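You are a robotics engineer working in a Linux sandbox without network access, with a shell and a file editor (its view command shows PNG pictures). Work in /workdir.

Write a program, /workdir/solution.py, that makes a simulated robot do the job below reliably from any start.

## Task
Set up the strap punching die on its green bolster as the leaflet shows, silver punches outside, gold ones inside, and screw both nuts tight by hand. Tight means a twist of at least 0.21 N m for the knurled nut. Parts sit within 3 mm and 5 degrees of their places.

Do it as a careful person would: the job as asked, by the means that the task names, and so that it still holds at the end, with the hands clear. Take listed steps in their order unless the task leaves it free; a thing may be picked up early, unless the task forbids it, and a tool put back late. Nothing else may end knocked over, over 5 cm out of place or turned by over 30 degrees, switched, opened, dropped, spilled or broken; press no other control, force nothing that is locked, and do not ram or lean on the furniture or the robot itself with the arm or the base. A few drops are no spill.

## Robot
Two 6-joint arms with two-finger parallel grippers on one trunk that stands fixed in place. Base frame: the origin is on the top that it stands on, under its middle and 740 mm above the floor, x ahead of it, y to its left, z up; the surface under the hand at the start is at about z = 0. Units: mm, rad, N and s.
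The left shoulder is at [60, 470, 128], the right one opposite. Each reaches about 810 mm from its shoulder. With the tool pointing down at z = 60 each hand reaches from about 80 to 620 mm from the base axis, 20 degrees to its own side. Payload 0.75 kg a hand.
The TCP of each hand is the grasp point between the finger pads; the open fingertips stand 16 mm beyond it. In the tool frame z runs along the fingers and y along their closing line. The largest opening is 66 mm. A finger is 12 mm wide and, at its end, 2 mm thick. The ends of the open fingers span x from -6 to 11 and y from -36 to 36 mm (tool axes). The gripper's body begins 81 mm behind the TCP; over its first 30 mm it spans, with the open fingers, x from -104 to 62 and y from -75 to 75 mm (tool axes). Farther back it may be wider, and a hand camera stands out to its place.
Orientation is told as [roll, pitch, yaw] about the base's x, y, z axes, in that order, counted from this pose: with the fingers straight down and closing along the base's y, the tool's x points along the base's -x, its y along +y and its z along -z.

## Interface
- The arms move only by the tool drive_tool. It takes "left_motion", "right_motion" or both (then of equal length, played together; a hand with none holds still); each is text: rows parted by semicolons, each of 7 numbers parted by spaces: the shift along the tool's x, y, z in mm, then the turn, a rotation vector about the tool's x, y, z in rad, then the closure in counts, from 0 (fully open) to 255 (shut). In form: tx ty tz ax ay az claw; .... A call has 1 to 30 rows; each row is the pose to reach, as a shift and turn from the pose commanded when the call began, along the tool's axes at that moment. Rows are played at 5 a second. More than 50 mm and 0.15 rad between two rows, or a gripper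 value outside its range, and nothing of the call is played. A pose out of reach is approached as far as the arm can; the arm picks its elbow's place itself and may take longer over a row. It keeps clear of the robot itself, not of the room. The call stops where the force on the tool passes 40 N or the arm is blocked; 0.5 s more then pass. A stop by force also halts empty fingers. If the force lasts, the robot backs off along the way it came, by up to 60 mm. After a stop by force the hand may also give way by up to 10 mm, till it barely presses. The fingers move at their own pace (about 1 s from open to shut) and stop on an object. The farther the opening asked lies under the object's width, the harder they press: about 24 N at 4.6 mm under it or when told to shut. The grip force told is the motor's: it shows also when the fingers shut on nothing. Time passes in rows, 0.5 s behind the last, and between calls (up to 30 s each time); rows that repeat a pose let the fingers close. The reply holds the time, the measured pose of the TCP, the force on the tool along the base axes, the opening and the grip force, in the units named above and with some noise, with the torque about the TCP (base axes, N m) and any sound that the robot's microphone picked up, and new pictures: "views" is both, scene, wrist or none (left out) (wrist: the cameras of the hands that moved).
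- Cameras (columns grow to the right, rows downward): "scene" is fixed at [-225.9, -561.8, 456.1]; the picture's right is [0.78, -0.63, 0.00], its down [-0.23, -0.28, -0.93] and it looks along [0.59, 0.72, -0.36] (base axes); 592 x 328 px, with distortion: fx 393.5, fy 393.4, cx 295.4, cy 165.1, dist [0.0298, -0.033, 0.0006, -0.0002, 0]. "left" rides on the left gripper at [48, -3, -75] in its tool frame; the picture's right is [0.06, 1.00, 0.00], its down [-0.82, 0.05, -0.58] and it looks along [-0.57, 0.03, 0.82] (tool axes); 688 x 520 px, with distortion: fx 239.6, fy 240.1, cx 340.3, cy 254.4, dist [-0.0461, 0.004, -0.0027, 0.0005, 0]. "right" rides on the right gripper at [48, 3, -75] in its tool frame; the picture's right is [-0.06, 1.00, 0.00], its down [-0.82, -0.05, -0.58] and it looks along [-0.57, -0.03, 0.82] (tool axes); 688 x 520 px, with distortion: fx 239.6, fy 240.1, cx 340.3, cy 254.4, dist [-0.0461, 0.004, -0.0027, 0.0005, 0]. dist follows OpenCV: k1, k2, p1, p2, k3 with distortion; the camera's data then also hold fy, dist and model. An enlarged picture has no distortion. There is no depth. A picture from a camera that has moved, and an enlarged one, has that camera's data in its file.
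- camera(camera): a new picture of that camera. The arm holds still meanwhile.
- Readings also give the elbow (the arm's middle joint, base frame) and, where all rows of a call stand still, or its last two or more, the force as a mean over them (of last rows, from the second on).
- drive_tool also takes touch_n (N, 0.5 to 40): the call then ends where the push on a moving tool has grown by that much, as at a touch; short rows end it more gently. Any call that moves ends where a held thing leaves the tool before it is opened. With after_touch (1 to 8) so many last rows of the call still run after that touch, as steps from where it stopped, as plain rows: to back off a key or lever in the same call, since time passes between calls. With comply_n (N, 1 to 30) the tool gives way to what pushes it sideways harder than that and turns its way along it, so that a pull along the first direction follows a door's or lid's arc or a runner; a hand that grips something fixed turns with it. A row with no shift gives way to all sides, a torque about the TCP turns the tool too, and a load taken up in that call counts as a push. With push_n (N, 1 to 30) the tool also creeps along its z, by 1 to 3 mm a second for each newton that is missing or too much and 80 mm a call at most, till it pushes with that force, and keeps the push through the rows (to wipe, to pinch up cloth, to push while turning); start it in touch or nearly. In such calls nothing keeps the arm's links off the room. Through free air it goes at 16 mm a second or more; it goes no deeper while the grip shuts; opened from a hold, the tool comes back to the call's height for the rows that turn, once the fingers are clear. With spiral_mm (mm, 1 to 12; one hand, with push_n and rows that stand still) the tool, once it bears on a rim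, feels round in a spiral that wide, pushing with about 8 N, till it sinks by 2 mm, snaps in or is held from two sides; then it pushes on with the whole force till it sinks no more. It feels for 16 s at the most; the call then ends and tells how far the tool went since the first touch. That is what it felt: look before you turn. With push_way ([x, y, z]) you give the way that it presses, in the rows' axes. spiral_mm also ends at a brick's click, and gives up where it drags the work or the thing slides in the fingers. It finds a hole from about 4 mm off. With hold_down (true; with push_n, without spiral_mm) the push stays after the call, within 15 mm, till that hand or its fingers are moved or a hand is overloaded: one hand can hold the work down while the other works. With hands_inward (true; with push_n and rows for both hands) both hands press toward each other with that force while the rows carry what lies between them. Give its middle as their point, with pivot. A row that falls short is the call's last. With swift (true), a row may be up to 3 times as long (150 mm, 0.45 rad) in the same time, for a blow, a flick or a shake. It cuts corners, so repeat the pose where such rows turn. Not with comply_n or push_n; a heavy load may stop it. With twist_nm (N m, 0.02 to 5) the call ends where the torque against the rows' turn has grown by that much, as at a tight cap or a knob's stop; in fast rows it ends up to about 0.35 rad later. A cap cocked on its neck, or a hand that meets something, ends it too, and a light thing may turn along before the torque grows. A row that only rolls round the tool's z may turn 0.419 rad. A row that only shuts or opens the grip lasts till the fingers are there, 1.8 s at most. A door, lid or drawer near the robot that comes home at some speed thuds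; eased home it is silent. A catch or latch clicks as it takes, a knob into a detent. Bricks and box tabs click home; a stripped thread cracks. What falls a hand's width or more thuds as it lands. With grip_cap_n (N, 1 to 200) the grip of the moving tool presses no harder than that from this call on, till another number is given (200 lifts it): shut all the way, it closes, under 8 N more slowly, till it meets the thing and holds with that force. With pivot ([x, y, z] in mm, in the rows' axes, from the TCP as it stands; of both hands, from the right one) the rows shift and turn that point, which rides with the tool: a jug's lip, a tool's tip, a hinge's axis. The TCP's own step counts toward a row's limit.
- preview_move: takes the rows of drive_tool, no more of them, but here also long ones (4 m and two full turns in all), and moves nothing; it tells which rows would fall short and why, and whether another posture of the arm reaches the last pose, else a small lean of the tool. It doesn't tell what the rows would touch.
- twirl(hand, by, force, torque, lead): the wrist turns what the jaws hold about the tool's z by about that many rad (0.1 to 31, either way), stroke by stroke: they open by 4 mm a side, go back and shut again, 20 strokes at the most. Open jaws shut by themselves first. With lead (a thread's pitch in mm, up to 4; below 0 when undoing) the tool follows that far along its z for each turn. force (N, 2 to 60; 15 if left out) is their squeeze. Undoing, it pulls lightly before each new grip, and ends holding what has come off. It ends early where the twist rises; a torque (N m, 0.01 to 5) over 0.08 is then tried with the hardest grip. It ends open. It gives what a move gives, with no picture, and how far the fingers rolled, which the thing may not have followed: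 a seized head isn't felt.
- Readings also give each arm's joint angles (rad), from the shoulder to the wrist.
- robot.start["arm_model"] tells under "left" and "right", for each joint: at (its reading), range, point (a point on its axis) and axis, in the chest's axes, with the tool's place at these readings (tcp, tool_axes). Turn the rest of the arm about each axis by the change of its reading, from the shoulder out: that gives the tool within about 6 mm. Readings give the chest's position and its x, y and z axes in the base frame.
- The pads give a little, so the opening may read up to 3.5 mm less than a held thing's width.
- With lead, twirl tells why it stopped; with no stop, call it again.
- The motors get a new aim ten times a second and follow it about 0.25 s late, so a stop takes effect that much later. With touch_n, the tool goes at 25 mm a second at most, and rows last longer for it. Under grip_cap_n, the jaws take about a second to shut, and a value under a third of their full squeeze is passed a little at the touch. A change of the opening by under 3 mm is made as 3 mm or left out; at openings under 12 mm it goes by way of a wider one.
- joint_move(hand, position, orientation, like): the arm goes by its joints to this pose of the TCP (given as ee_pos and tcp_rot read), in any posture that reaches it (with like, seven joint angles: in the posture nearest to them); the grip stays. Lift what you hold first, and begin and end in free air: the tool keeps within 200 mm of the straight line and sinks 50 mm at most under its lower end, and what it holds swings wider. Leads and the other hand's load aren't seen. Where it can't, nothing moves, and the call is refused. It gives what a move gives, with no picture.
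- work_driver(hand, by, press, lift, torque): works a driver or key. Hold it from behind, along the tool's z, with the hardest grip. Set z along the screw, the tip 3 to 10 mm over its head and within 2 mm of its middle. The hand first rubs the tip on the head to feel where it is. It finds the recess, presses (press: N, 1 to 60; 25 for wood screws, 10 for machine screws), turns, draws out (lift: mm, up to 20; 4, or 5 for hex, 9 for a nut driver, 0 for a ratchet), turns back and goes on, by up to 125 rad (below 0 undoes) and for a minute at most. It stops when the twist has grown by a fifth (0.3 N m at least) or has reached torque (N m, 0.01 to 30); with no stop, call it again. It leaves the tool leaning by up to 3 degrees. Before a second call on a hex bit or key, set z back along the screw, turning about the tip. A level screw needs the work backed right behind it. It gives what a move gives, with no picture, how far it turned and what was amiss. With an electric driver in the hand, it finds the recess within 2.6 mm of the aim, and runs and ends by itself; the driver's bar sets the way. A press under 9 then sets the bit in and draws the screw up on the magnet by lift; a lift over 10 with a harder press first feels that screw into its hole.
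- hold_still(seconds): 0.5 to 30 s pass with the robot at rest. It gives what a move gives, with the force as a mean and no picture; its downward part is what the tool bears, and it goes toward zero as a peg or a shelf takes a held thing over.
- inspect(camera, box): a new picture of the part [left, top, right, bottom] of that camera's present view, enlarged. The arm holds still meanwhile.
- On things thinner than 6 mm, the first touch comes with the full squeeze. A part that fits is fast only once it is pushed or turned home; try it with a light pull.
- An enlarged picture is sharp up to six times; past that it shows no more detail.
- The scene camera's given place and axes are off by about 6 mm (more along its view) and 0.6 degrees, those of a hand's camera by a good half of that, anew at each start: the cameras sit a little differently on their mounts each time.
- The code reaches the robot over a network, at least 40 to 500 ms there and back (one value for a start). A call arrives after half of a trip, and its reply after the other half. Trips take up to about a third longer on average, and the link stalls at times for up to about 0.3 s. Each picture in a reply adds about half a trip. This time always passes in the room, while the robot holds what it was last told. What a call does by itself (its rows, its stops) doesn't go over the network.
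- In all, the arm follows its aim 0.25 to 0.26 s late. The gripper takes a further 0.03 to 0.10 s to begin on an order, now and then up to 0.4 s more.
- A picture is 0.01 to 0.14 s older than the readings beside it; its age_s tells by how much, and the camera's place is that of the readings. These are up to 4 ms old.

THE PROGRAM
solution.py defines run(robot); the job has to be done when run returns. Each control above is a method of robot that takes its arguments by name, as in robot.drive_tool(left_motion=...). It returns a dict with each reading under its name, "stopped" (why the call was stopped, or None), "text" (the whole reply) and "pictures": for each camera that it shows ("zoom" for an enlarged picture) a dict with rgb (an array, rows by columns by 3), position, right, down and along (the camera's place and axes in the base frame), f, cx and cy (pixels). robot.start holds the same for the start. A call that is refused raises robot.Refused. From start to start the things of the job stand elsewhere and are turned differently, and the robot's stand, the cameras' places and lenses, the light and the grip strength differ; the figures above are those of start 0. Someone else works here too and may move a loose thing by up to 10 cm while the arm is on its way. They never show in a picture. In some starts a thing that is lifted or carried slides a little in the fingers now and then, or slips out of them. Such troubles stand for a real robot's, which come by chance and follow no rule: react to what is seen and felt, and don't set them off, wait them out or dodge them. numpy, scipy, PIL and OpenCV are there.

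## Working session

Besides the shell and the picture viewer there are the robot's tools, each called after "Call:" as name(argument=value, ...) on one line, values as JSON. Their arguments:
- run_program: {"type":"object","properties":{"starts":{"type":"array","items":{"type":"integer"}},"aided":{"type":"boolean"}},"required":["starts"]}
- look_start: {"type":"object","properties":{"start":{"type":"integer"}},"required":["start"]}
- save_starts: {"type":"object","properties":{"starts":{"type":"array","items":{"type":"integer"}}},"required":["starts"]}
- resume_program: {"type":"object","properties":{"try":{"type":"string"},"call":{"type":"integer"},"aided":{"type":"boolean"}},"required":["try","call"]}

Start 0 reads:
clock: 0.0
left_ee_pos: [322.3, 143.9, 260.7]
left_tcp_rot: [0.012, 0.01, -0.005]
left_force: [0.3, 0.0, 0.2]
left_wrist_torque: [0.01, 0.02, -0.02]
left_grip_width: 66.0
left_finger_force: 0.1
left_joint angles: [0.894, 0.23, 0.0, 1.159, 0.0, 1.768, 0.888]
left_elbow: [139.0, 371.0, 407.0]
right_ee_pos: [330.8, -120.7, 260.8]
right_tcp_rot: [-0.011, 0.009, 0.005]
right_force: [-0.3, -1.1, 0.2]
right_wrist_torque: [-0.02, 0.0, 0.0]
right_grip_width: 66.0
right_finger_force: 0.0
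right_joint angles: [0.911, 0.326, 0.0, 1.018, 0.0, 1.812, 0.906]
right_elbow: [154.1, -348.9, 392.9]
chest position: [-0.1, -0.0, 128.0]
chest axes: [[1.0, -0.0002, 0.0], [0.0002, 1.0, 0.0], [0.0, 0.0, 1.0]]
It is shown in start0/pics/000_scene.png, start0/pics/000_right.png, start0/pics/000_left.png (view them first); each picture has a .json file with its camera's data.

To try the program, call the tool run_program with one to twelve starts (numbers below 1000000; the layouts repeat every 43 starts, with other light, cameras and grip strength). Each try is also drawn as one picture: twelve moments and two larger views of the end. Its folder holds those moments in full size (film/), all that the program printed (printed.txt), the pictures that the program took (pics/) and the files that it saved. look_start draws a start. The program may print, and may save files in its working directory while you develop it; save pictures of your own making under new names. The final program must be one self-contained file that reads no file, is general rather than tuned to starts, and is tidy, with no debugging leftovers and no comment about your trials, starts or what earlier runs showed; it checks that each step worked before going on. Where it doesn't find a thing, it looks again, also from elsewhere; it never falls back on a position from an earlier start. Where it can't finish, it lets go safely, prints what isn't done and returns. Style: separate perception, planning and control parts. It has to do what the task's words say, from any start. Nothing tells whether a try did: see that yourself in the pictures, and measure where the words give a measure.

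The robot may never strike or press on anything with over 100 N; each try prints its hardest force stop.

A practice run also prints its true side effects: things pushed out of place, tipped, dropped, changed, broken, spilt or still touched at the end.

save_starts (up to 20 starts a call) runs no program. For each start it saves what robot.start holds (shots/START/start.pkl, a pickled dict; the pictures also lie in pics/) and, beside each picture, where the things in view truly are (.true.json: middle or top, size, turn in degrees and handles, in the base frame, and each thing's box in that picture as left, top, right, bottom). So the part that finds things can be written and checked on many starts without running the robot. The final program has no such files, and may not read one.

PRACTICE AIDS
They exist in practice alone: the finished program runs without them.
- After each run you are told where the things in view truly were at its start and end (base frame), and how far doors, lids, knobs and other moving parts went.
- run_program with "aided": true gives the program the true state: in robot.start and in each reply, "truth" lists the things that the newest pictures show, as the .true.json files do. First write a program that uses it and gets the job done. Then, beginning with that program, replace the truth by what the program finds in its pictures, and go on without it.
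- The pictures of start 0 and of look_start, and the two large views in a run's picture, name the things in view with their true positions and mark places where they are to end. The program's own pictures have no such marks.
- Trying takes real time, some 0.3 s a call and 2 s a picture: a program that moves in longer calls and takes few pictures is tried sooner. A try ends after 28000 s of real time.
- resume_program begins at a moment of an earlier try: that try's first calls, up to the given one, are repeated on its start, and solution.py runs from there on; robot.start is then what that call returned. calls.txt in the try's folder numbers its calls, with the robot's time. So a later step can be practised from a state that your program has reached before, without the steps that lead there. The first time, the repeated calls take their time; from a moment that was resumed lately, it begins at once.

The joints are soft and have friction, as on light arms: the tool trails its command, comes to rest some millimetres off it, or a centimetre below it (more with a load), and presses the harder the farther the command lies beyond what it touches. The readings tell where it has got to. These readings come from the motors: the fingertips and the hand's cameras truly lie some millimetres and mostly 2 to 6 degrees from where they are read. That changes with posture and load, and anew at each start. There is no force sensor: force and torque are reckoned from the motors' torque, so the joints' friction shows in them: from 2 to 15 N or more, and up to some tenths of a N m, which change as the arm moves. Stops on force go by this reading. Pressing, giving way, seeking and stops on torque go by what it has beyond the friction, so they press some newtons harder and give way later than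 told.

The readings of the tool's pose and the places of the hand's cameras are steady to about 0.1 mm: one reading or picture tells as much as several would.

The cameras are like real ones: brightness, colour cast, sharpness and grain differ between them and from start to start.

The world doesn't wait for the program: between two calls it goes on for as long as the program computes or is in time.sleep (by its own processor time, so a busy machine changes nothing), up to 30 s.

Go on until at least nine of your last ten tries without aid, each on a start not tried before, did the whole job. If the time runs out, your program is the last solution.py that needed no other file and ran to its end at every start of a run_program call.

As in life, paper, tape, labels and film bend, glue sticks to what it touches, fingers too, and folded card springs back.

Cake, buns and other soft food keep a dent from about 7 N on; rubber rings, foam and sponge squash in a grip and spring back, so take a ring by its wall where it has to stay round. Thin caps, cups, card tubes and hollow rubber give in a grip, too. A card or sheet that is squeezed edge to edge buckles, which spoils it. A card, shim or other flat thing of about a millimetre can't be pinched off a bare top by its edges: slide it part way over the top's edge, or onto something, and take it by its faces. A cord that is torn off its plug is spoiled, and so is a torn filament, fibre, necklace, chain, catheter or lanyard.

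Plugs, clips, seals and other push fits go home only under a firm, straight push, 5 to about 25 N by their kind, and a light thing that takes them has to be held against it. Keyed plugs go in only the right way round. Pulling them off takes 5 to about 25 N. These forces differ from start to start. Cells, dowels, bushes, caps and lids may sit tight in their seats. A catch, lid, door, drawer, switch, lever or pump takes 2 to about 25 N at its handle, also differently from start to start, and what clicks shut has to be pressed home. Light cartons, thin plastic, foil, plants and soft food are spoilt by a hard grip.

```bash
cd /workdir; ls -laR . | head -50; cat start0/pics/*.json; python3 -c "import cv2, scipy, numpy; print(cv2.__version__, scipy.__version__, numpy.__version__)"; nproc; free -g
```

```text
.:
total 16
drwxr-xr-x  4 agent agent 4096 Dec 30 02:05 .
drwxr-xr-x 22 root  root  4096 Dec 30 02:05 ..
drwxr-xr-x  2 agent agent 4096 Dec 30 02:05 pics
drwxr-xr-x  3 agent agent 4096 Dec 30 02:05 start0

./pics:
total 8
drwxr-xr-x 2 agent agent 4096 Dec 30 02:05 .
drwxr-xr-x 4 agent agent 4096 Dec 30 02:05 ..

./start0:
total 12
drwxr-xr-x 3 agent agent 4096 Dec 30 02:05 .
drwxr-xr-x 4 agent agent 4096 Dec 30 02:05 ..
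drwxr-xr-x 2 agent agent 4096 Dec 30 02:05 pics

./start0/pics:
total 1372
drwxr-xr-x 2 agent agent   4096 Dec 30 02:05 .
drwxr-xr-x 3 agent agent   4096 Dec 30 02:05 ..
-rw-r--r-- 1 agent agent    273 Jan  1  1970 000_left.json
-rw-r--r-- 1 agent agent 555179 Jan  1  1970 000_left.png
-rw-r--r-- 1 agent agent    275 Jan  1  1970 000_right.json
-rw-r--r-- 1 agent agent 541551 Jan  1  1970 000_right.png
-rw-r--r-- 1 agent agent    273 Jan  1  1970 000_scene.json
-rw-r--r-- 1 agent agent 281041 Jan  1  1970 000_scene.png
{"position": [275.0, 140.2, 335.7], "right": [-0.0542, 0.9984, 0.0118], "down": [0.8225, 0.0379, 0.5675], "along": [0.5662, 0.0405, -0.8233], "f": 239.6, "cx": 340.3, "cy": 254.4, "fy": 240.1, "dist": [-0.0461, 0.004, -0.0027, 0.0005, 0], "model": "radial", "age_s": 0.021}{"position": [283.4, -117.0, 335.0], "right": [0.055, 0.9985, -0.0126], "down": [0.8216, -0.0381, 0.5688], "along": [0.5674, -0.0416, -0.8224], "f": 239.6, "cx": 340.3, "cy": 254.4, "fy": 240.1, "dist": [-0.0461, 0.004, -0.0027, 0.0005, 0], "model": "radial", "age_s": 0.019}{"position": [-225.9, -561.8, 456.1], "right": [0.7754, -0.6315, 0.0], "down": [-0.2304, -0.283, -0.931], "along": [0.5879, 0.7219, -0.3649], "f": 393.5, "cx": 295.4, "cy": 165.1, "fy": 393.4, "dist": [0.0298, -0.033, 0.0006, -0.0002, 0], "model": "radial", "age_s": 0.031}4.12.0 1.16.1 2.3.5
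2
               total        used        free      shared  buff/cache   available
Mem:               3           0           3           0           0           3
Swap:              0           0           0
```

View /workdir/start0/pics/000_scene.png

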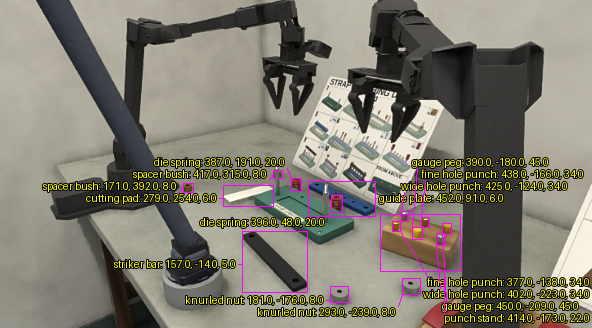

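View /workdir/start0/pics/000_left.png

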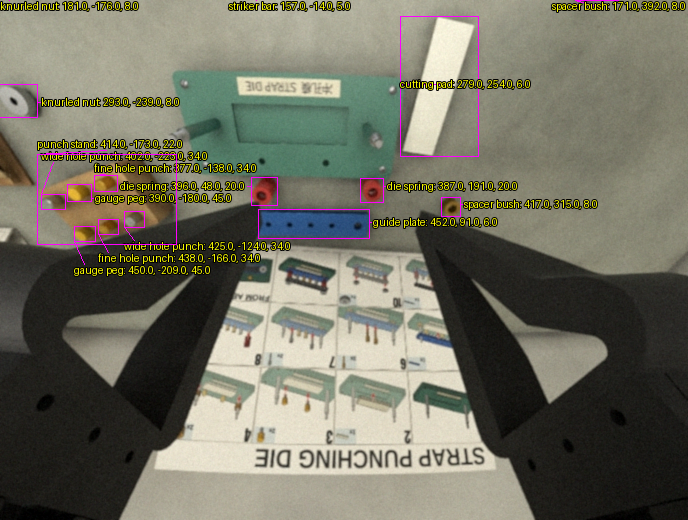

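View /workdir/start0/pics/000_right.png

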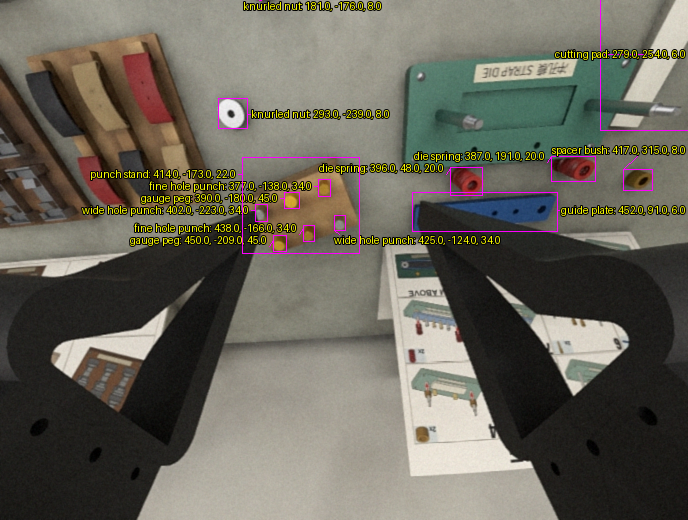

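Call:
save_starts(starts=[0,1,2,3,4,5,6,7,8,9,10,11,12,13,14,15,16,17,18,19])

```text
shots/0: start.pkl, pics/000_scene.true.json, pics/000_right.true.json, pics/000_left.true.json
shots/1: start.pkl, pics/000_scene.true.json, pics/000_right.true.json, pics/000_left.true.json
shots/2: start.pkl, pics/000_scene.true.json, pics/000_right.true.json, pics/000_left.true.json
shots/3: start.pkl, pics/000_scene.true.json, pics/000_right.true.json, pics/000_left.true.json
shots/4: start.pkl, pics/000_scene.true.json, pics/000_right.true.json, pics/000_left.true.json
shots/5: start.pkl, pics/000_scene.true.json, pics/000_right.true.json, pics/000_left.true.json
shots/6: start.pkl, pics/000_scene.true.json, pics/000_right.true.json, pics/000_left.true.json
shots/7: start.pkl, pics/000_scene.true.json, pics/000_right.true.json, pics/000_left.true.json
shots/8: start.pkl, pics/000_scene.true.json, pics/000_right.true.json, pics/000_left.true.json
shots/9: start.pkl, pics/000_scene.true.json, pics/000_right.true.json, pics/000_left.true.json
shots/10: start.pkl, pics/000_scene.true.json, pics/000_right.true.json, pics/000_left.true.json
shots/11: start.pkl, pics/000_scene.true.json, pics/000_right.true.json, pics/000_left.true.json
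shots/12: start.pkl, pics/000_scene.true.json, pics/000_right.true.json, pics/000_left.true.json
shots/13: start.pkl, pics/000_scene.true.json, pics/000_right.true.json, pics/000_left.true.json
shots/14: start.pkl, pics/000_scene.true.json, pics/000_right.true.json, pics/000_left.true.json
shots/15: start.pkl, pics/000_scene.true.json, pics/000_right.true.json, pics/000_left.true.json
shots/16: start.pkl, pics/000_scene.true.json, pics/000_right.true.json, pics/000_left.true.json
shots/17: start.pkl, pics/000_scene.true.json, pics/000_right.true.json, pics/000_left.true.json
shots/18: start.pkl, pics/000_scene.true.json, pics/000_right.true.json, pics/000_left.true.json
shots/19: start.pkl, pics/000_scene.true.json, pics/000_right.true.json, pics/000_left.true.json
```

```bash
cd /workdir; ls -R shots | head -30; cat shots/0/pics/*scene*.true.json
```

```text
shots:
0
1
10
11
12
13
14
15
16
17
18
19
2
3
4
5
6
7
8
9

shots/0:
pics
start.pkl

shots/0/pics:
000_left.json
000_left.png
000_left.true.json
{"time_s": 0.0, "things": [{"name": "cutting pad", "centre": [279.0, 254.0, 6.0], "size": [130.0, 40.0, 12.0], "yaw": -6.0, "tilt": 0, "foot_top_z": [0.0, 12.0], "box": [223, 185, 273, 206]}, {"name": "guide plate", "centre": [452.0, 91.0, 6.0], "size": [208.0, 40.0, 12.0], "yaw": -90.0, "tilt": 0, "foot_top_z": [0.0, 12.0], "box": [308, 181, 375, 216]}, {"name": "striker bar", "centre": [157.0, -14.0, 5.0], "size": [208.0, 30.0, 10.0], "yaw": 83.0, "tilt": 0, "foot_top_z": [0.0, 10.0], "box": [242, 231, 307, 292]}, {"name": "wide hole punch", "centre": [425.0, -124.0, 34.0], "size": [14.0, 14.0, 57.0], "yaw": -74.0, "tilt": 0, "foot_top_z": [5.0, 62.0], "box": [401, 211, 408, 221]}, {"name": "fine hole punch", "centre": [438.0, -166.0, 34.0], "size": [14.0, 14.0, 57.0], "yaw":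 -74.0, "tilt": 0, "foot_top_z": [5.0, 62.0], "box": [421, 217, 429, 227]}, {"name": "fine hole punch", "centre": [377.0, -138.0, 34.0], "size": [14.0, 14.0, 57.0], "yaw": -74.0, "tilt": 0, "foot_top_z": [5.0, 62.0], "box": [392, 221, 400, 231]}, {"name": "wide hole punch", "centre": [402.0, -223.0, 34.0], "size": [14.0, 14.0, 57.0], "yaw": -74.0, "tilt": 0, "foot_top_z": [5.0, 62.0], "box": [436, 233, 445, 245]}, {"name": "gauge peg", "centre": [390.0, -180.0, 45.0], "size": [16.0, 16.0, 30.0], "yaw": -74.0, "tilt": 0, "foot_top_z": [30.0, 60.0], "box": [412, 227, 422, 239]}, {"name": "spacer bush", "centre": [171.0, 392.0, 8.0], "size": [24.0, 24.0, 16.0], "yaw": 171.0, "tilt": 0, "foot_top_z": [0.0, 16.0], "box": [183, 183, 193, 192]}, {"name": "die spring", "centre": [387.0, 191.0, 20.0], "size": [25.0, 25.0, 40.0], "yaw": 164.0, "tilt": 0, "foot_top_z": [0.0, 40.0], "box": [291, 178, 301, 191]}, {"name": "gauge peg", "centre": [450.0, -209.0, 45.0], "size": [16.0, 16.0, 30.0], "yaw": -74.0, "tilt": 0, "foot_top_z": [30.0, 60.0], "box": [442, 223, 451, 234]}, {"name": "spacer bush", "centre": [417.0, 315.0, 8.0], "size": [24.0, 24.0, 16.0], "yaw": 66.0, "tilt": 0, "foot_top_z": [0.0, 16.0], "box": [273, 170, 282, 178]}, {"name": "die spring", "centre": [396.0, 48.0, 20.0], "size": [25.0, 25.0, 40.0], "yaw": -104.0, "tilt": 0, "foot_top_z": [0.0, 40.0], "box": [331, 195, 342, 212]}, {"name": "knurled nut", "centre": [293.0, -239.0, 8.0], "size": [30.0, 30.0, 15.0], "yaw": -160.0, "tilt": 0, "foot_top_z": [0.0, 15.0], "box": [402, 278, 420, 294]}, {"name": "knurled nut", "centre": [181.0, -176.0, 8.0], "size": [30.0, 30.0, 15.0], "yaw": 2.0, "tilt": 0, "foot_top_z": [0.0, 15.0], "box": [330, 286, 348, 302]}, {"name": "punch stand", "centre": [414.0, -173.0, 22.0], "size":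 [132.0, 84.0, 44.0], "yaw": -74.0, "tilt": 0, "foot_top_z": [0.0, 44.0], "box": [380, 214, 460, 271]}]}
```

Call:
save_starts(starts=[20,21,22,23,24,25,26,27,28,29,30,31,32,33,34,35,36,37,38,39])

```text
shots/20: start.pkl, pics/000_scene.true.json, pics/000_right.true.json, pics/000_left.true.json
shots/21: start.pkl, pics/000_scene.true.json, pics/000_right.true.json, pics/000_left.true.json
shots/22: start.pkl, pics/000_scene.true.json, pics/000_right.true.json, pics/000_left.true.json
shots/23: start.pkl, pics/000_scene.true.json, pics/000_right.true.json, pics/000_left.true.json
shots/24: start.pkl, pics/000_scene.true.json, pics/000_right.true.json, pics/000_left.true.json
shots/25: start.pkl, pics/000_scene.true.json, pics/000_right.true.json, pics/000_left.true.json
shots/26: start.pkl, pics/000_scene.true.json, pics/000_right.true.json, pics/000_left.true.json
shots/27: start.pkl, pics/000_scene.true.json, pics/000_right.true.json, pics/000_left.true.json
shots/28: start.pkl, pics/000_scene.true.json, pics/000_right.true.json, pics/000_left.true.json
shots/29: start.pkl, pics/000_scene.true.json, pics/000_right.true.json, pics/000_left.true.json
shots/30: start.pkl, pics/000_scene.true.json, pics/000_right.true.json, pics/000_left.true.json
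shots/31: start.pkl, pics/000_scene.true.json, pics/000_right.true.json, pics/000_left.true.json
shots/32: start.pkl, pics/000_scene.true.json, pics/000_right.true.json, pics/000_left.true.json
shots/33: start.pkl, pics/000_scene.true.json, pics/000_right.true.json, pics/000_left.true.json
shots/34: start.pkl, pics/000_scene.true.json, pics/000_right.true.json, pics/000_left.true.json
shots/35: start.pkl, pics/000_scene.true.json, pics/000_right.true.json, pics/000_left.true.json
shots/36: start.pkl, pics/000_scene.true.json, pics/000_right.true.json, pics/000_left.true.json
shots/37: start.pkl, pics/000_scene.true.json, pics/000_right.true.json, pics/000_left.true.json
shots/38: start.pkl, pics/000_scene.true.json, pics/000_right.true.json, pics/000_left.true.json
shots/39: start.pkl, pics/000_scene.true.json, pics/000_right.true.json, pics/000_left.true.json
```

```bash
cd /workdir; python3 -c "
import pickle
s=pickle.load(open('shots/0/start.pkl','rb'))
for k,v in s.items():
    if k=='pictures':
        for c,p in v.items(): print(c,{a:(b if a!='rgb' else b.shape) for a,b in p.items()})
    else: print(k,repr(v))
"
python3 -c "
import cv2,numpy as np
ims=[cv2.imread(f'shots/{i}/pics/000_scene.png') for i in range(12)]
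print([i.shape for i in ims])
ims=[cv2.resize(i,(592,328)) for i in ims]
cv2.imwrite('/tmp/m.png',np.vstack([np.hstack(ims[i*3:i*3+3]) for i in range(4)]))
"

```

```text
stopped None
text 'clock: 0.0\nleft_ee_pos: [322.3, 143.9, 260.7]\nleft_tcp_rot: [0.012, 0.01, -0.005]\nleft_force: [0.3, 0.0, 0.2]\nleft_wrist_torque: [0.01, 0.02, -0.02]\nleft_grip_width: 66.0\nleft_finger_force: 0.1\nleft_joint angles: [0.894, 0.23, 0.0, 1.159, 0.0, 1.768, 0.888]\nleft_elbow: [139.0, 371.0, 407.0]\nright_ee_pos: [330.8, -120.7, 260.8]\nright_tcp_rot: [-0.011, 0.009, 0.005]\nright_force: [-0.3, -1.1, 0.2]\nright_wrist_torque: [-0.02, 0.0, 0.0]\nright_grip_width: 66.0\nright_finger_force: 0.0\nright_joint angles: [0.911, 0.326, 0.0, 1.018, 0.0, 1.812, 0.906]\nright_elbow: [154.1, -348.9, 392.9]\nchest position: [-0.1, -0.0, 128.0]\nchest axes: [[1.0, -0.0002, 0.0], [0.0002, 1.0, 0.0], [0.0, 0.0, 1.0]]'
clock 0.0
left_ee_pos [322.3, 143.9, 260.7]
left_tcp_rot [0.012, 0.01, -0.005]
left_force [0.3, 0.0, 0.2]
left_wrist_torque [0.01, 0.02, -0.02]
left_grip_width 66.0
left_finger_force 0.1
left_joint angles [0.894, 0.23, 0.0, 1.159, 0.0, 1.768, 0.888]
left_elbow [139.0, 371.0, 407.0]
right_ee_pos [330.8, -120.7, 260.8]
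right_tcp_rot [-0.011, 0.009, 0.005]
right_force [-0.3, -1.1, 0.2]
right_wrist_torque [-0.02, 0.0, 0.0]
right_grip_width 66.0
right_finger_force 0.0
right_joint angles [0.911, 0.326, 0.0, 1.018, 0.0, 1.812, 0.906]
right_elbow [154.1, -348.9, 392.9]
chest position [-0.1, -0.0, 128.0]
chest axes [[1.0, -0.0002, 0.0], [0.0002, 1.0, 0.0], [0.0, 0.0, 1.0]]
scene {'position': array([-225.9, -561.8,  456.1]), 'right': array([ 0.7754, -0.6315,  0.    ]), 'down': array([-0.2304, -0.283 , -0.931 ]), 'along': array([ 0.5879,  0.7219, -0.3649]), 'f': 393.5, 'cx': 295.4, 'cy': 165.1, 'fy': 393.4, 'dist': array([ 0.0298, -0.033 ,  0.0006, -0.0002,  0.    ]), 'model': 'radial', 'age_s': 0.031, 'rgb': (328, 592, 3)}
right {'position': array([ 283.4, -117. ,  335. ]), 'right': array([ 0.055 ,  0.9985, -0.0126]), 'down': array([ 0.8216, -0.0381,  0.5688]), 'along': array([ 0.5674, -0.0416, -0.8224]), 'f': 239.6, 'cx': 340.3, 'cy': 254.4, 'fy': 240.1, 'dist': array([-0.0461,  0.004 , -0.0027,  0.0005,  0.    ]), 'model': 'radial', 'age_s': 0.019, 'rgb': (520, 688, 3)}
left {'position': array([275. , 140.2, 335.7]), 'right': array([-0.0542,  0.9984,  0.0118]), 'down': array([0.8225, 0.0379, 0.5675]), 'along': array([ 0.5662,  0.0405, -0.8233]), 'f': 239.6, 'cx': 340.3, 'cy': 254.4, 'fy': 240.1, 'dist': array([-0.0461,  0.004 , -0.0027,  0.0005,  0.    ]), 'model': 'radial', 'age_s': 0.021, 'rgb': (520, 688, 3)}
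arm_model {'left': {'at': [0.89326, 0.23021, 0.0, 1.15977, 0.00052, 1.76837, 0.88785], 'range': [[-3.05433, 3.05433], [-1.81514, 1.22173], [0.0, 0.0], [0.03491, 3.10669], [-3.05433, 3.05433], [-1.8326, 2.19911], [-3.05433, 3.05433]], 'point': [[60.0, 470.0, -48.0], [60.0, 470.0, 0.0], [60.0, 470.0, 0.0], [139.3, 371.5, 278.5], [262.6, 218.2, 314.5], [324.2, 141.5, 332.5], [323.1, 142.9, 227.7]], 'axis': [[0.0, 0.0, -1.0], [0.7792, 0.6268, 0.0], [0.0, 0.0, 0.0], [0.7792, 0.6268, 0.0], [-0.6166, 0.7665, -0.1798], [0.7792, 0.6267, -0.0005], [0.0109, -0.0127, 0.9999]], 'slides': [False, False, False, False, False, False, False], 'tcp': [322.1, 144.1, 132.8], 'tool_axes': [[-0.9999, 0.0048, 0.0101], [0.0049, 0.9999, 0.0127], [-0.0101, 0.0127, -0.9999]]}, 'right': {'at': [0.91124, 0.32673, 0.0, 1.0177, 0.0007, 1.8113, 0.90513], 'range': [[-3.05433, 3.05433], [-1.81514, 1.22173], [0.0, 0.0], [0.03491, 3.10669], [-3.05433, 3.05433], [-1.8326, 2.19911], [-3.05433, 3.05433]], 'point': [[60.0, -470.0, -48.0], [60.0, -470.0, 0.0], [60.0, -470.0, 0.0], [153.6, -349.3, 265.0], [273.0, -195.3, 309.9], [332.7, -118.3, 332.4], [331.8, -119.4, 227.6]], 'axis': [[0.0, 0.0, 1.0], [-0.7902, 0.6128, 0.0], [0.0, 0.0, 0.0], [-0.7902, 0.6128, 0.0], [0.5972, 0.7701, 0.2244], [-0.7903, 0.6127, 0.0007], [-0.0093, -0.0108, -0.9999]], 'slides': [False, False, False, False, False, False, False], 'tcp': [331.0, -120.5, 132.6], 'tool_axes': [[-0.9999, -0.0054, 0.0085], [-0.0055, 0.9999, -0.0107], [-0.0085, -0.0108, -0.9999]]}}
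[(328, 592, 3), (328, 592, 3), (328, 592, 3), (328, 592, 3), (328, 592, 3), (328, 592, 3), (328, 592, 3), (328, 592, 3), (328, 592, 3), (328, 592, 3), (328, 592, 3), (328, 592, 3)]
```

View /tmp/m.png

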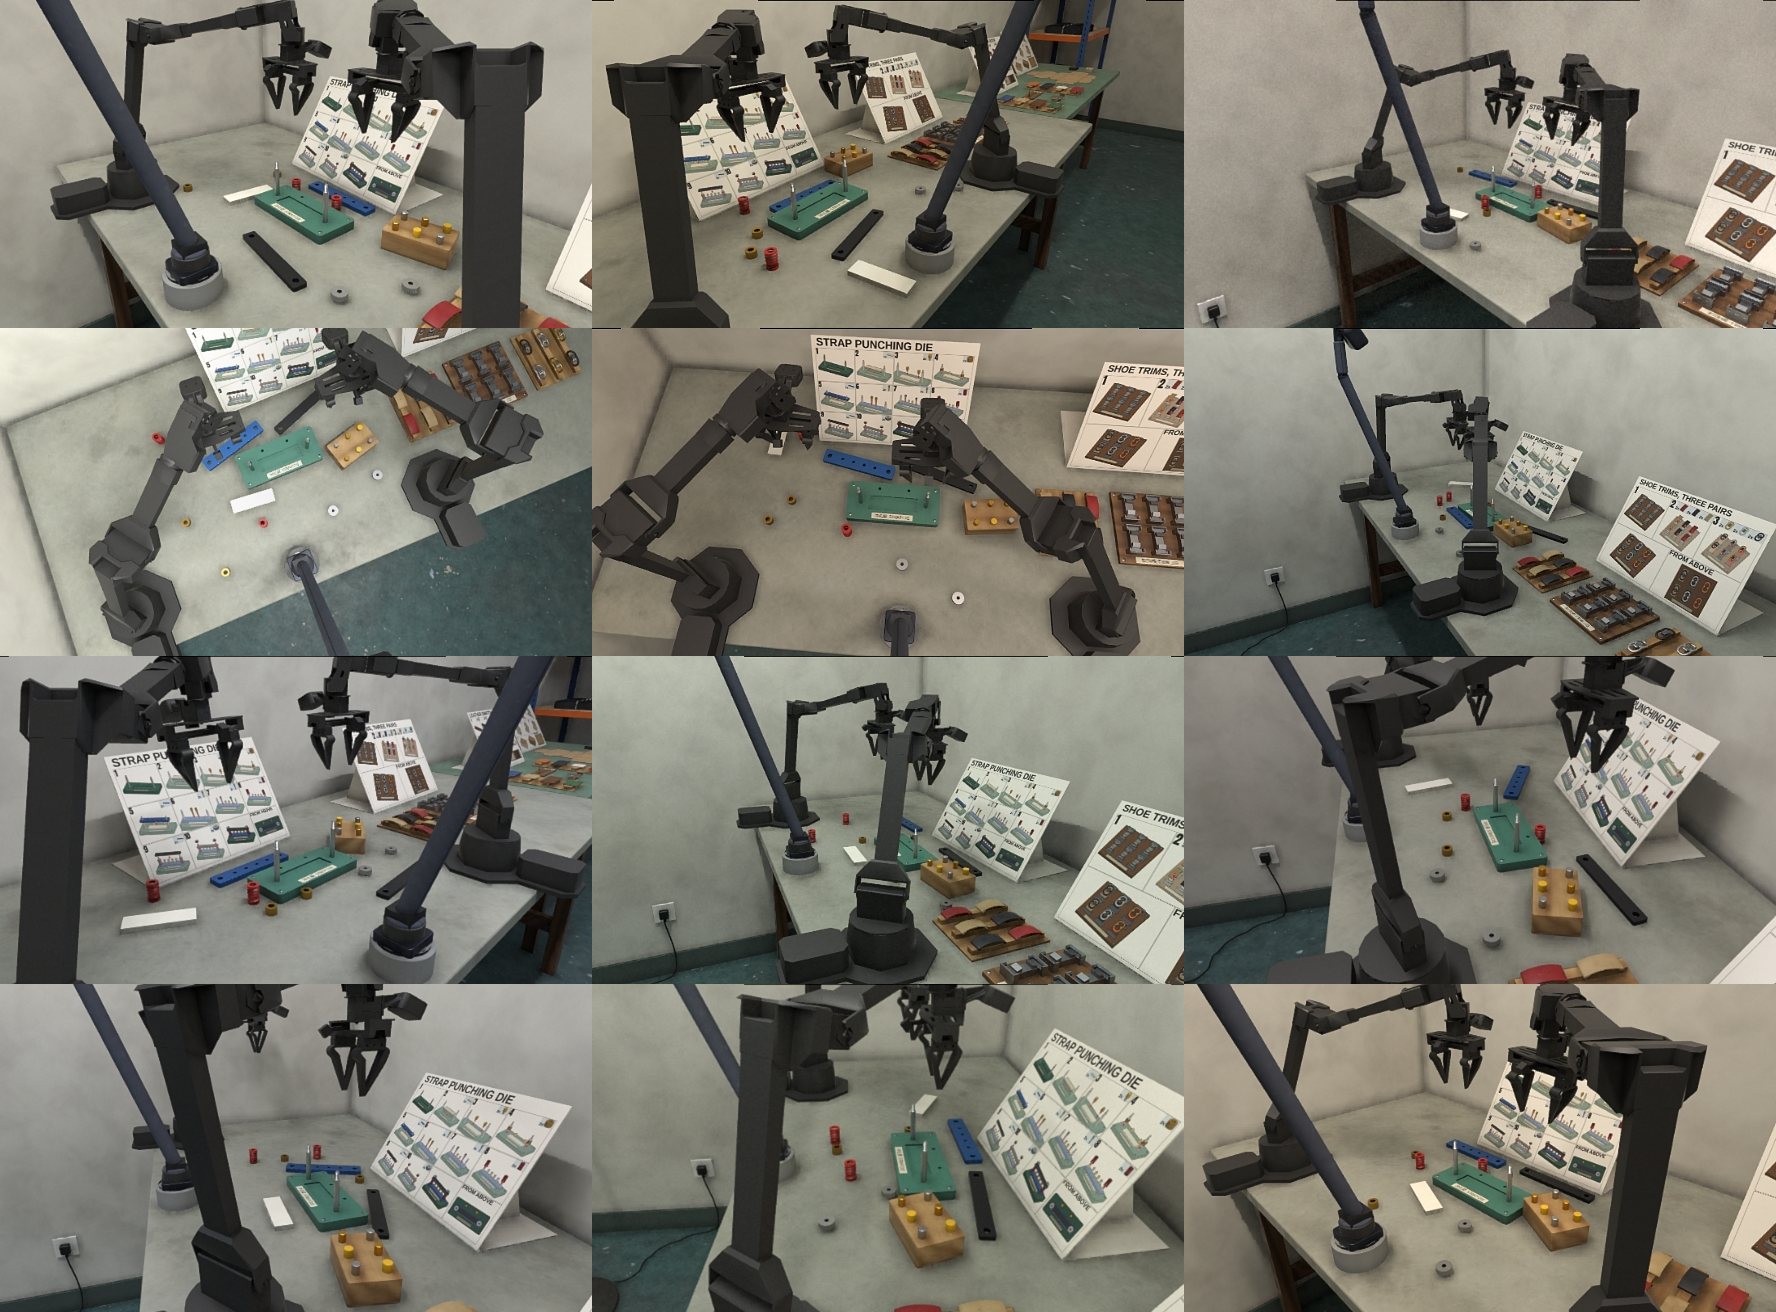

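```bash
cd /workdir; cat > solution.py <<'E'
import numpy as np
def run(robot):
    print([m for m in dir(robot) if not m.startswith('_')])
    print(robot.start.get('truth'))
    r=robot.inspect(camera='left', box=[150,230,510,490])
    print(r['text']); print({k:(v if k!='rgb' else v.shape) for k,v in r['pictures']['zoom'].items()})
    for b in ([160,350,330,480],[320,350,500,480],[190,290,340,390],[320,290,480,390],[220,240,340,320],[330,240,460,320],[150,50,420,200],[20,160,190,260]):
        r=robot.inspect(camera='left', box=b)
        print({k:(v if k!='rgb' else v.shape) for k,v in r['pictures']['zoom'].items()})
    print(r.keys()); print(r.get('truth'))
E
```

```text
(no output)
```

Call:
run_program(starts=[0], aided=true)

```text
start 0: the program ran to its end; ended at 3 s after 9 calls; force stops 0; side effects: none; picture: runs/003_start0/film.png
truly, at the start (base frame, mm): cutting pad middle [279.0, 254.0, 6.0], turned -6.0 degrees; guide plate middle [452.0, 91.0, 6.0], turned -90.0 degrees; striker bar middle [157.0, -14.0, 5.0], turned 83.0 degrees; wide hole punch middle [425.0, -124.0, 34.0], turned -74.0 degrees; fine hole punch middle [438.0, -166.0, 34.0], turned -74.0 degrees; fine hole punch middle [377.0, -138.0, 34.0], turned -74.0 degrees; wide hole punch middle [402.0, -223.0, 34.0], turned -74.0 degrees; gauge peg middle [390.0, -180.0, 45.0], turned -74.0 degrees; spacer bush middle [171.0, 392.0, 8.0], turned 171.0 degrees; die spring middle [387.0, 191.0, 20.0], turned 164.0 degrees; gauge peg middle [450.0, -209.0, 45.0], turned -74.0 degrees; spacer bush middle [417.0, 315.0, 8.0], turned 66.0 degrees; die spring middle [396.0, 48.0, 20.0], turned -104.0 degrees; knurled nut middle [293.0, -239.0, 8.0], turned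 -160.0 degrees; knurled nut middle [181.0, -176.0, 8.0], turned 2.0 degrees; punch stand middle [414.0, -173.0, 22.0], turned -74.0 degrees
truly, at the end (base frame, mm): cutting pad middle [279.0, 254.0, 6.0], turned -6.0 degrees; guide plate middle [452.0, 91.0, 6.0], turned -90.0 degrees; striker bar middle [157.0, -14.0, 5.0], turned 83.0 degrees; wide hole punch middle [425.0, -124.0, 34.0], turned -74.0 degrees; fine hole punch middle [438.0, -166.0, 34.0], turned -74.0 degrees; fine hole punch middle [377.0, -138.0, 34.0], turned -74.0 degrees; wide hole punch middle [402.0, -223.0, 34.0], turned -74.0 degrees; gauge peg middle [390.0, -180.0, 45.0], turned -74.0 degrees; spacer bush middle [171.0, 392.0, 8.0], turned 171.0 degrees; die spring middle [387.0, 191.0, 20.0], turned 164.0 degrees; gauge peg middle [450.0, -209.0, 45.0], turned -74.0 degrees; spacer bush middle [417.0, 315.0, 8.0], turned 66.0 degrees; die spring middle [396.0, 48.0, 20.0], turned -104.0 degrees; knurled nut middle [293.0, -239.0, 8.0], turned -160.0 degrees; knurled nut middle [181.0, -176.0, 8.0], turned 2.0 degrees; punch stand middle [414.0, -173.0, 22.0], turned -74.0 degrees
[-0.0546,  0.9984,  0.0128]), 'down': array([0.8216, 0.0377, 0.5687]), 'along': array([ 0.5674,  0.0416, -0.8224]), 'f': 837.5, 'cx': 1223.6, 'cy': 421.5, 'age_s': 0.033, 'rgb': (516, 688, 3)}
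dict_keys(['stopped', 'text', '3.50 times; it has an f, cx and cy of its own', 'truth', 'pictures'])
[{'name': 'cutting pad', 'centre': [279.0, 254.0, 6.0], 'size': [130.0, 40.0, 12.0], 'yaw': -6.0, 'tilt': 0, 'foot_top_z': [0.0, 12.0]}, {'name': 'guide plate', 'centre': [452.0, 91.0, 6.0], 'size': [208.0, 40.0, 12.0], 'yaw': -90.0, 'tilt': 0, 'foot_top_z': [0.0, 12.0]}, {'name': 'striker bar', 'centre': [157.0, -14.0, 5.0], 'size': [208.0, 30.0, 10.0], 'yaw': 83.0, 'tilt': 0, 'foot_top_z': [0.0, 10.0]}, {'name': 'wide hole punch', 'centre': [425.0, -124.0, 34.0], 'size': [14.0, 14.0, 57.0], 'yaw': -74.0, 'tilt': 0, 'foot_top_z': [5.0, 62.0]}, {'name': 'fine hole punch', 'centre': [438.0, -166.0, 34.0], 'size': [14.0, 14.0, 57.0], 'yaw': -74.0, 'tilt': 0, 'foot_top_z': [5.0, 62.0]}, {'name': 'fine hole punch', 'centre': [377.0, -138.0, 34.0], 'size': [14.0, 14.0, 57.0], 'yaw': -74.0, 'tilt': 0, 'foot_top_z': [5.0, 62.0]}, {'name': 'wide hole punch', 'centre': [402.0, -223.0, 34.0], 'size': [14.0, 14.0, 57.0], 'yaw': -74.0, 'tilt': 0, 'foot_top_z': [5.0, 62.0]}, {'name': 'gauge peg', 'centre': [390.0, -180.0, 45.0], 'size': [16.0, 16.0, 30.0], 'yaw': -74.0, 'tilt': 0, 'foot_top_z': [30.0, 60.0]}, {'name': 'spacer bush', 'centre': [171.0, 392.0, 8.0], 'size': [24.0, 24.0, 16.0], 'yaw': 171.0, 'tilt': 0, 'foot_top_z': [0.0, 16.0]}, {'name': 'die spring', 'centre': [387.0, 191.0, 20.0], 'size': [25.0, 25.0, 40.0], 'yaw': 164.0, 'tilt': 0, 'foot_top_z': [0.0, 40.0]}, {'name': 'gauge peg', 'centre': [450.0, -209.0, 45.0], 'size': [16.0, 16.0, 30.0], 'yaw': -74.0, 'tilt': 0, 'foot_top_z': [30.0, 60.0]}, {'name': 'spacer bush', 'centre': [417.0, 315.0, 8.0], 'size': [24.0, 24.0, 16.0], 'yaw': 66.0, 'tilt': 0, 'foot_top_z': [0.0, 16.0]}, {'name': 'die spring', 'centre': [396.0, 48.0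, 20.0], 'size': [25.0, 25.0, 40.0], 'yaw': -104.0, 'tilt': 0, 'foot_top_z': [0.0, 40.0]}, {'name': 'knurled nut', 'centre': [293.0, -239.0, 8.0], 'size': [30.0, 30.0, 15.0], 'yaw': -160.0, 'tilt': 0, 'foot_top_z': [0.0, 15.0]}, {'name': 'knurled nut', 'centre': [181.0, -176.0, 8.0], 'size': [30.0, 30.0, 15.0], 'yaw': 2.0, 'tilt': 0, 'foot_top_z': [0.0, 15.0]}, {'name': 'punch stand', 'centre': [414.0, -173.0, 22.0], 'size': [132.0, 84.0, 44.0], 'yaw': -74.0, 'tilt': 0, 'foot_top_z': [0.0, 44.0]}]
```

```bash
cd /workdir; ls -R runs/003_start0; cat runs/003_start0/calls.txt; cut -c1-600 runs/003_start0/printed.txt; python3 -c "
import cv2,glob,numpy as np
fs=sorted(glob.glob('runs/003_start0/pics/*zoom*.png'));print(fs)
ims=[cv2.rotate(cv2.imread(f),cv2.ROTATE_180) for f in fs]
cv2.imwrite('/tmp/a.png',ims[0])
def pad(i): 
    o=np.zeros((520,688,3),np.uint8);o[:i.shape[0],:i.shape[1]]=i;return o
p=[pad(i) for i in ims]
cv2.imwrite('/tmp/b.png',np.vstack([np.hstack([p[2],p[1]]),np.hstack([p[4],p[3]]),np.hstack([p[6],p[5]])]))
cv2.imwrite('/tmp/c.png',np.hstack([p[7],p[8]]))
"
```

```text
runs/003_start0:
calls.txt
film
film.png
pics
printed.txt
solution.py

runs/003_start0/film:
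00_0s.png
01_0s.png
02_0s.png
03_0s.png
04_0s.png
05_0s.png
06_3s.png
07_3s.png
08_3s.png
09_3s.png
10_3s.png
11_3s.png

runs/003_start0/pics:
000_left.json
000_left.png
000_right.json
000_right.png
000_scene.json
000_scene.png
001_zoom.json
001_zoom.png
002_zoom.json
002_zoom.png
003_zoom.json
003_zoom.png
004_zoom.json
004_zoom.png
005_zoom.json
005_zoom.png
006_zoom.json
006_zoom.png
007_zoom.json
007_zoom.png
008_zoom.json
008_zoom.png
009_zoom.json
009_zoom.png
1 0.1 s inspect
2 0.5 s inspect
3 0.8 s inspect
4 1.1 s inspect
5 1.4 s inspect
6 1.7 s inspect
7 2.0 s inspect
8 2.4 s inspect
9 2.7 s inspect
['Refused', 'start']
[{'name': 'cutting pad', 'centre': [279.0, 254.0, 6.0], 'size': [130.0, 40.0, 12.0], 'yaw': -6.0, 'tilt': 0, 'foot_top_z': [0.0, 12.0]}, {'name': 'guide plate', 'centre': [452.0, 91.0, 6.0], 'size': [208.0, 40.0, 12.0], 'yaw': -90.0, 'tilt': 0, 'foot_top_z': [0.0, 12.0]}, {'name': 'striker bar', 'centre': [157.0, -14.0, 5.0], 'size': [208.0, 30.0, 10.0], 'yaw': 83.0, 'tilt': 0, 'foot_top_z': [0.0, 10.0]}, {'name': 'wide hole punch', 'centre': [425.0, -124.0, 34.0], 'size': [14.0, 14.0, 57.0], 'yaw': -74.0, 'tilt': 0, 'foot_top_z': [5.0, 62.0]}, {'name': 'fine hole punch', 'centre': [438.0, -16
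1.77 times; it has an f, cx and cy of its own
{'position': array([274.9, 140.3, 335.7]), 'right': array([-0.0544,  0.9984,  0.0118]), 'down': array([0.8225, 0.0381, 0.5675]), 'along': array([ 0.5662,  0.0406, -0.8233]), 'f': 423.0, 'cx': 365.4, 'cy': 53.0, 'age_s': 0.019, 'rgb': (516, 688, 3)}
{'position': array([275.1, 140.4, 335.7]), 'right': array([-0.0547,  0.9984,  0.0127]), 'down': array([0.8218, 0.0378, 0.5685]), 'along': array([ 0.5672,  0.0415, -0.8226]), 'f': 837.6, 'cx': 702.5, 'cy': -337.3, 'age_s': 0.039, 'rgb': (516, 688, 3)}
{'position': array([275.1, 140.4, 335.7]), 'right': array([-0.0547,  0.9984,  0.0128]), 'down': array([0.8217, 0.0378, 0.5686]), 'along': array([ 0.5673,  0.0416, -0.8225]), 'f': 848.8, 'cx': 79.4, 'cy': -341.7, 'age_s': 0.017, 'rgb': (516, 688, 3)}
{'position': array([275.1, 140.4, 335.7]), 'right': array([-0.0547,  0.9984,  0.0127]), 'down': array([0.8217, 0.0378, 0.5686]), 'along': array([ 0.5673,  0.0416, -0.8225]), 'f': 1057.5, 'cx': 689.2, 'cy': -132.0, 'age_s': 0.028, 'rgb': (516, 688, 3)}
{'position': array([275.1, 140.4, 335.7]), 'right': array([-0.0546,  0.9984,  0.0127]), 'down': array([0.8217, 0.0377, 0.5686]), 'along': array([ 0.5673,  0.0416, -0.8225]), 'f': 998.3, 'cx': 86.2, 'cy': -109.0, 'age_s': 0.026, 'rgb': (516, 688, 3)}
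{'position': array([275.1, 140.3, 335.7]), 'right': array([-0.0546,  0.9984,  0.0127]), 'down': array([0.8217, 0.0377, 0.5687]), 'along': array([ 0.5673,  0.0416, -0.8225]), 'f': 1349.4, 'cx': 689.5, 'cy': 110.0, 'age_s': 0.046, 'rgb': (516, 688, 3)}
{'position': array([275.1, 140.3, 335.7]), 'right': array([-0.0546,  0.9984,  0.0127]), 'down': array([0.8216, 0.0377, 0.5687]), 'along': array([ 0.5673,  0.0416, -0.8225]), 'f': 1248.9, 'cx': 54.1, 'cy': 121.3, 'age_s': 0.034, 'rgb': (516, 688, 3)}
{'position': array([275.1, 140.3, 335.7]), 'right': array([-0.0546,  0.9984,  0.0128]), 'down': array([0.8216, 0.0377, 0.5687]), 'along': array([ 0.5674,  0.0416, -0.8225]), 'f': 580.0, 'cx': 488.7, 'cy': 584.3, 'age_s': 0.045, 'rgb': (516, 688, 3)}
{'position': array([275.1, 140.3, 335.7]), 'right': array([-0.0546,  0.9984,  0.0128]), 'down': array([0.8216, 0.0377, 0.5687]), 'along': array([ 0.5674,  0.0416, -0.8224]), 'f': 837.5, 'cx': 1223.6, 'cy': 421.5, 'age_s': 0.033, 'rgb': (516, 688, 3)}
dict_keys(['stopped', 'text', '3.50 times; it has an f, cx and cy of its own', 'truth', 'pictures'])
[{'name': 'cutting pad', 'centre': [279.0, 254.0, 6.0], 'size': [130.0, 40.0, 12.0], 'yaw': -6.0, 'tilt': 0, 'foot_top_z': [0.0, 12.0]}, {'name': 'guide plate', 'centre': [452.0, 91.0, 6.0], 'size': [208.0, 40.0, 12.0], 'yaw': -90.0, 'tilt': 0, 'foot_top_z': [0.0, 12.0]}, {'name': 'striker bar', 'centre': [157.0, -14.0, 5.0], 'size': [208.0, 30.0, 10.0], 'yaw': 83.0, 'tilt': 0, 'foot_top_z': [0.0, 10.0]}, {'name': 'wide hole punch', 'centre': [425.0, -124.0, 34.0], 'size': [14.0, 14.0, 57.0], 'yaw': -74.0, 'tilt': 0, 'foot_top_z': [5.0, 62.0]}, {'name': 'fine hole punch', 'centre': [438.0, -16
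['runs/003_start0/pics/001_zoom.png', 'runs/003_start0/pics/002_zoom.png', 'runs/003_start0/pics/003_zoom.png', 'runs/003_start0/pics/004_zoom.png', 'runs/003_start0/pics/005_zoom.png', 'runs/003_start0/pics/006_zoom.png', 'runs/003_start0/pics/007_zoom.png', 'runs/003_start0/pics/008_zoom.png', 'runs/003_start0/pics/009_zoom.png']
```

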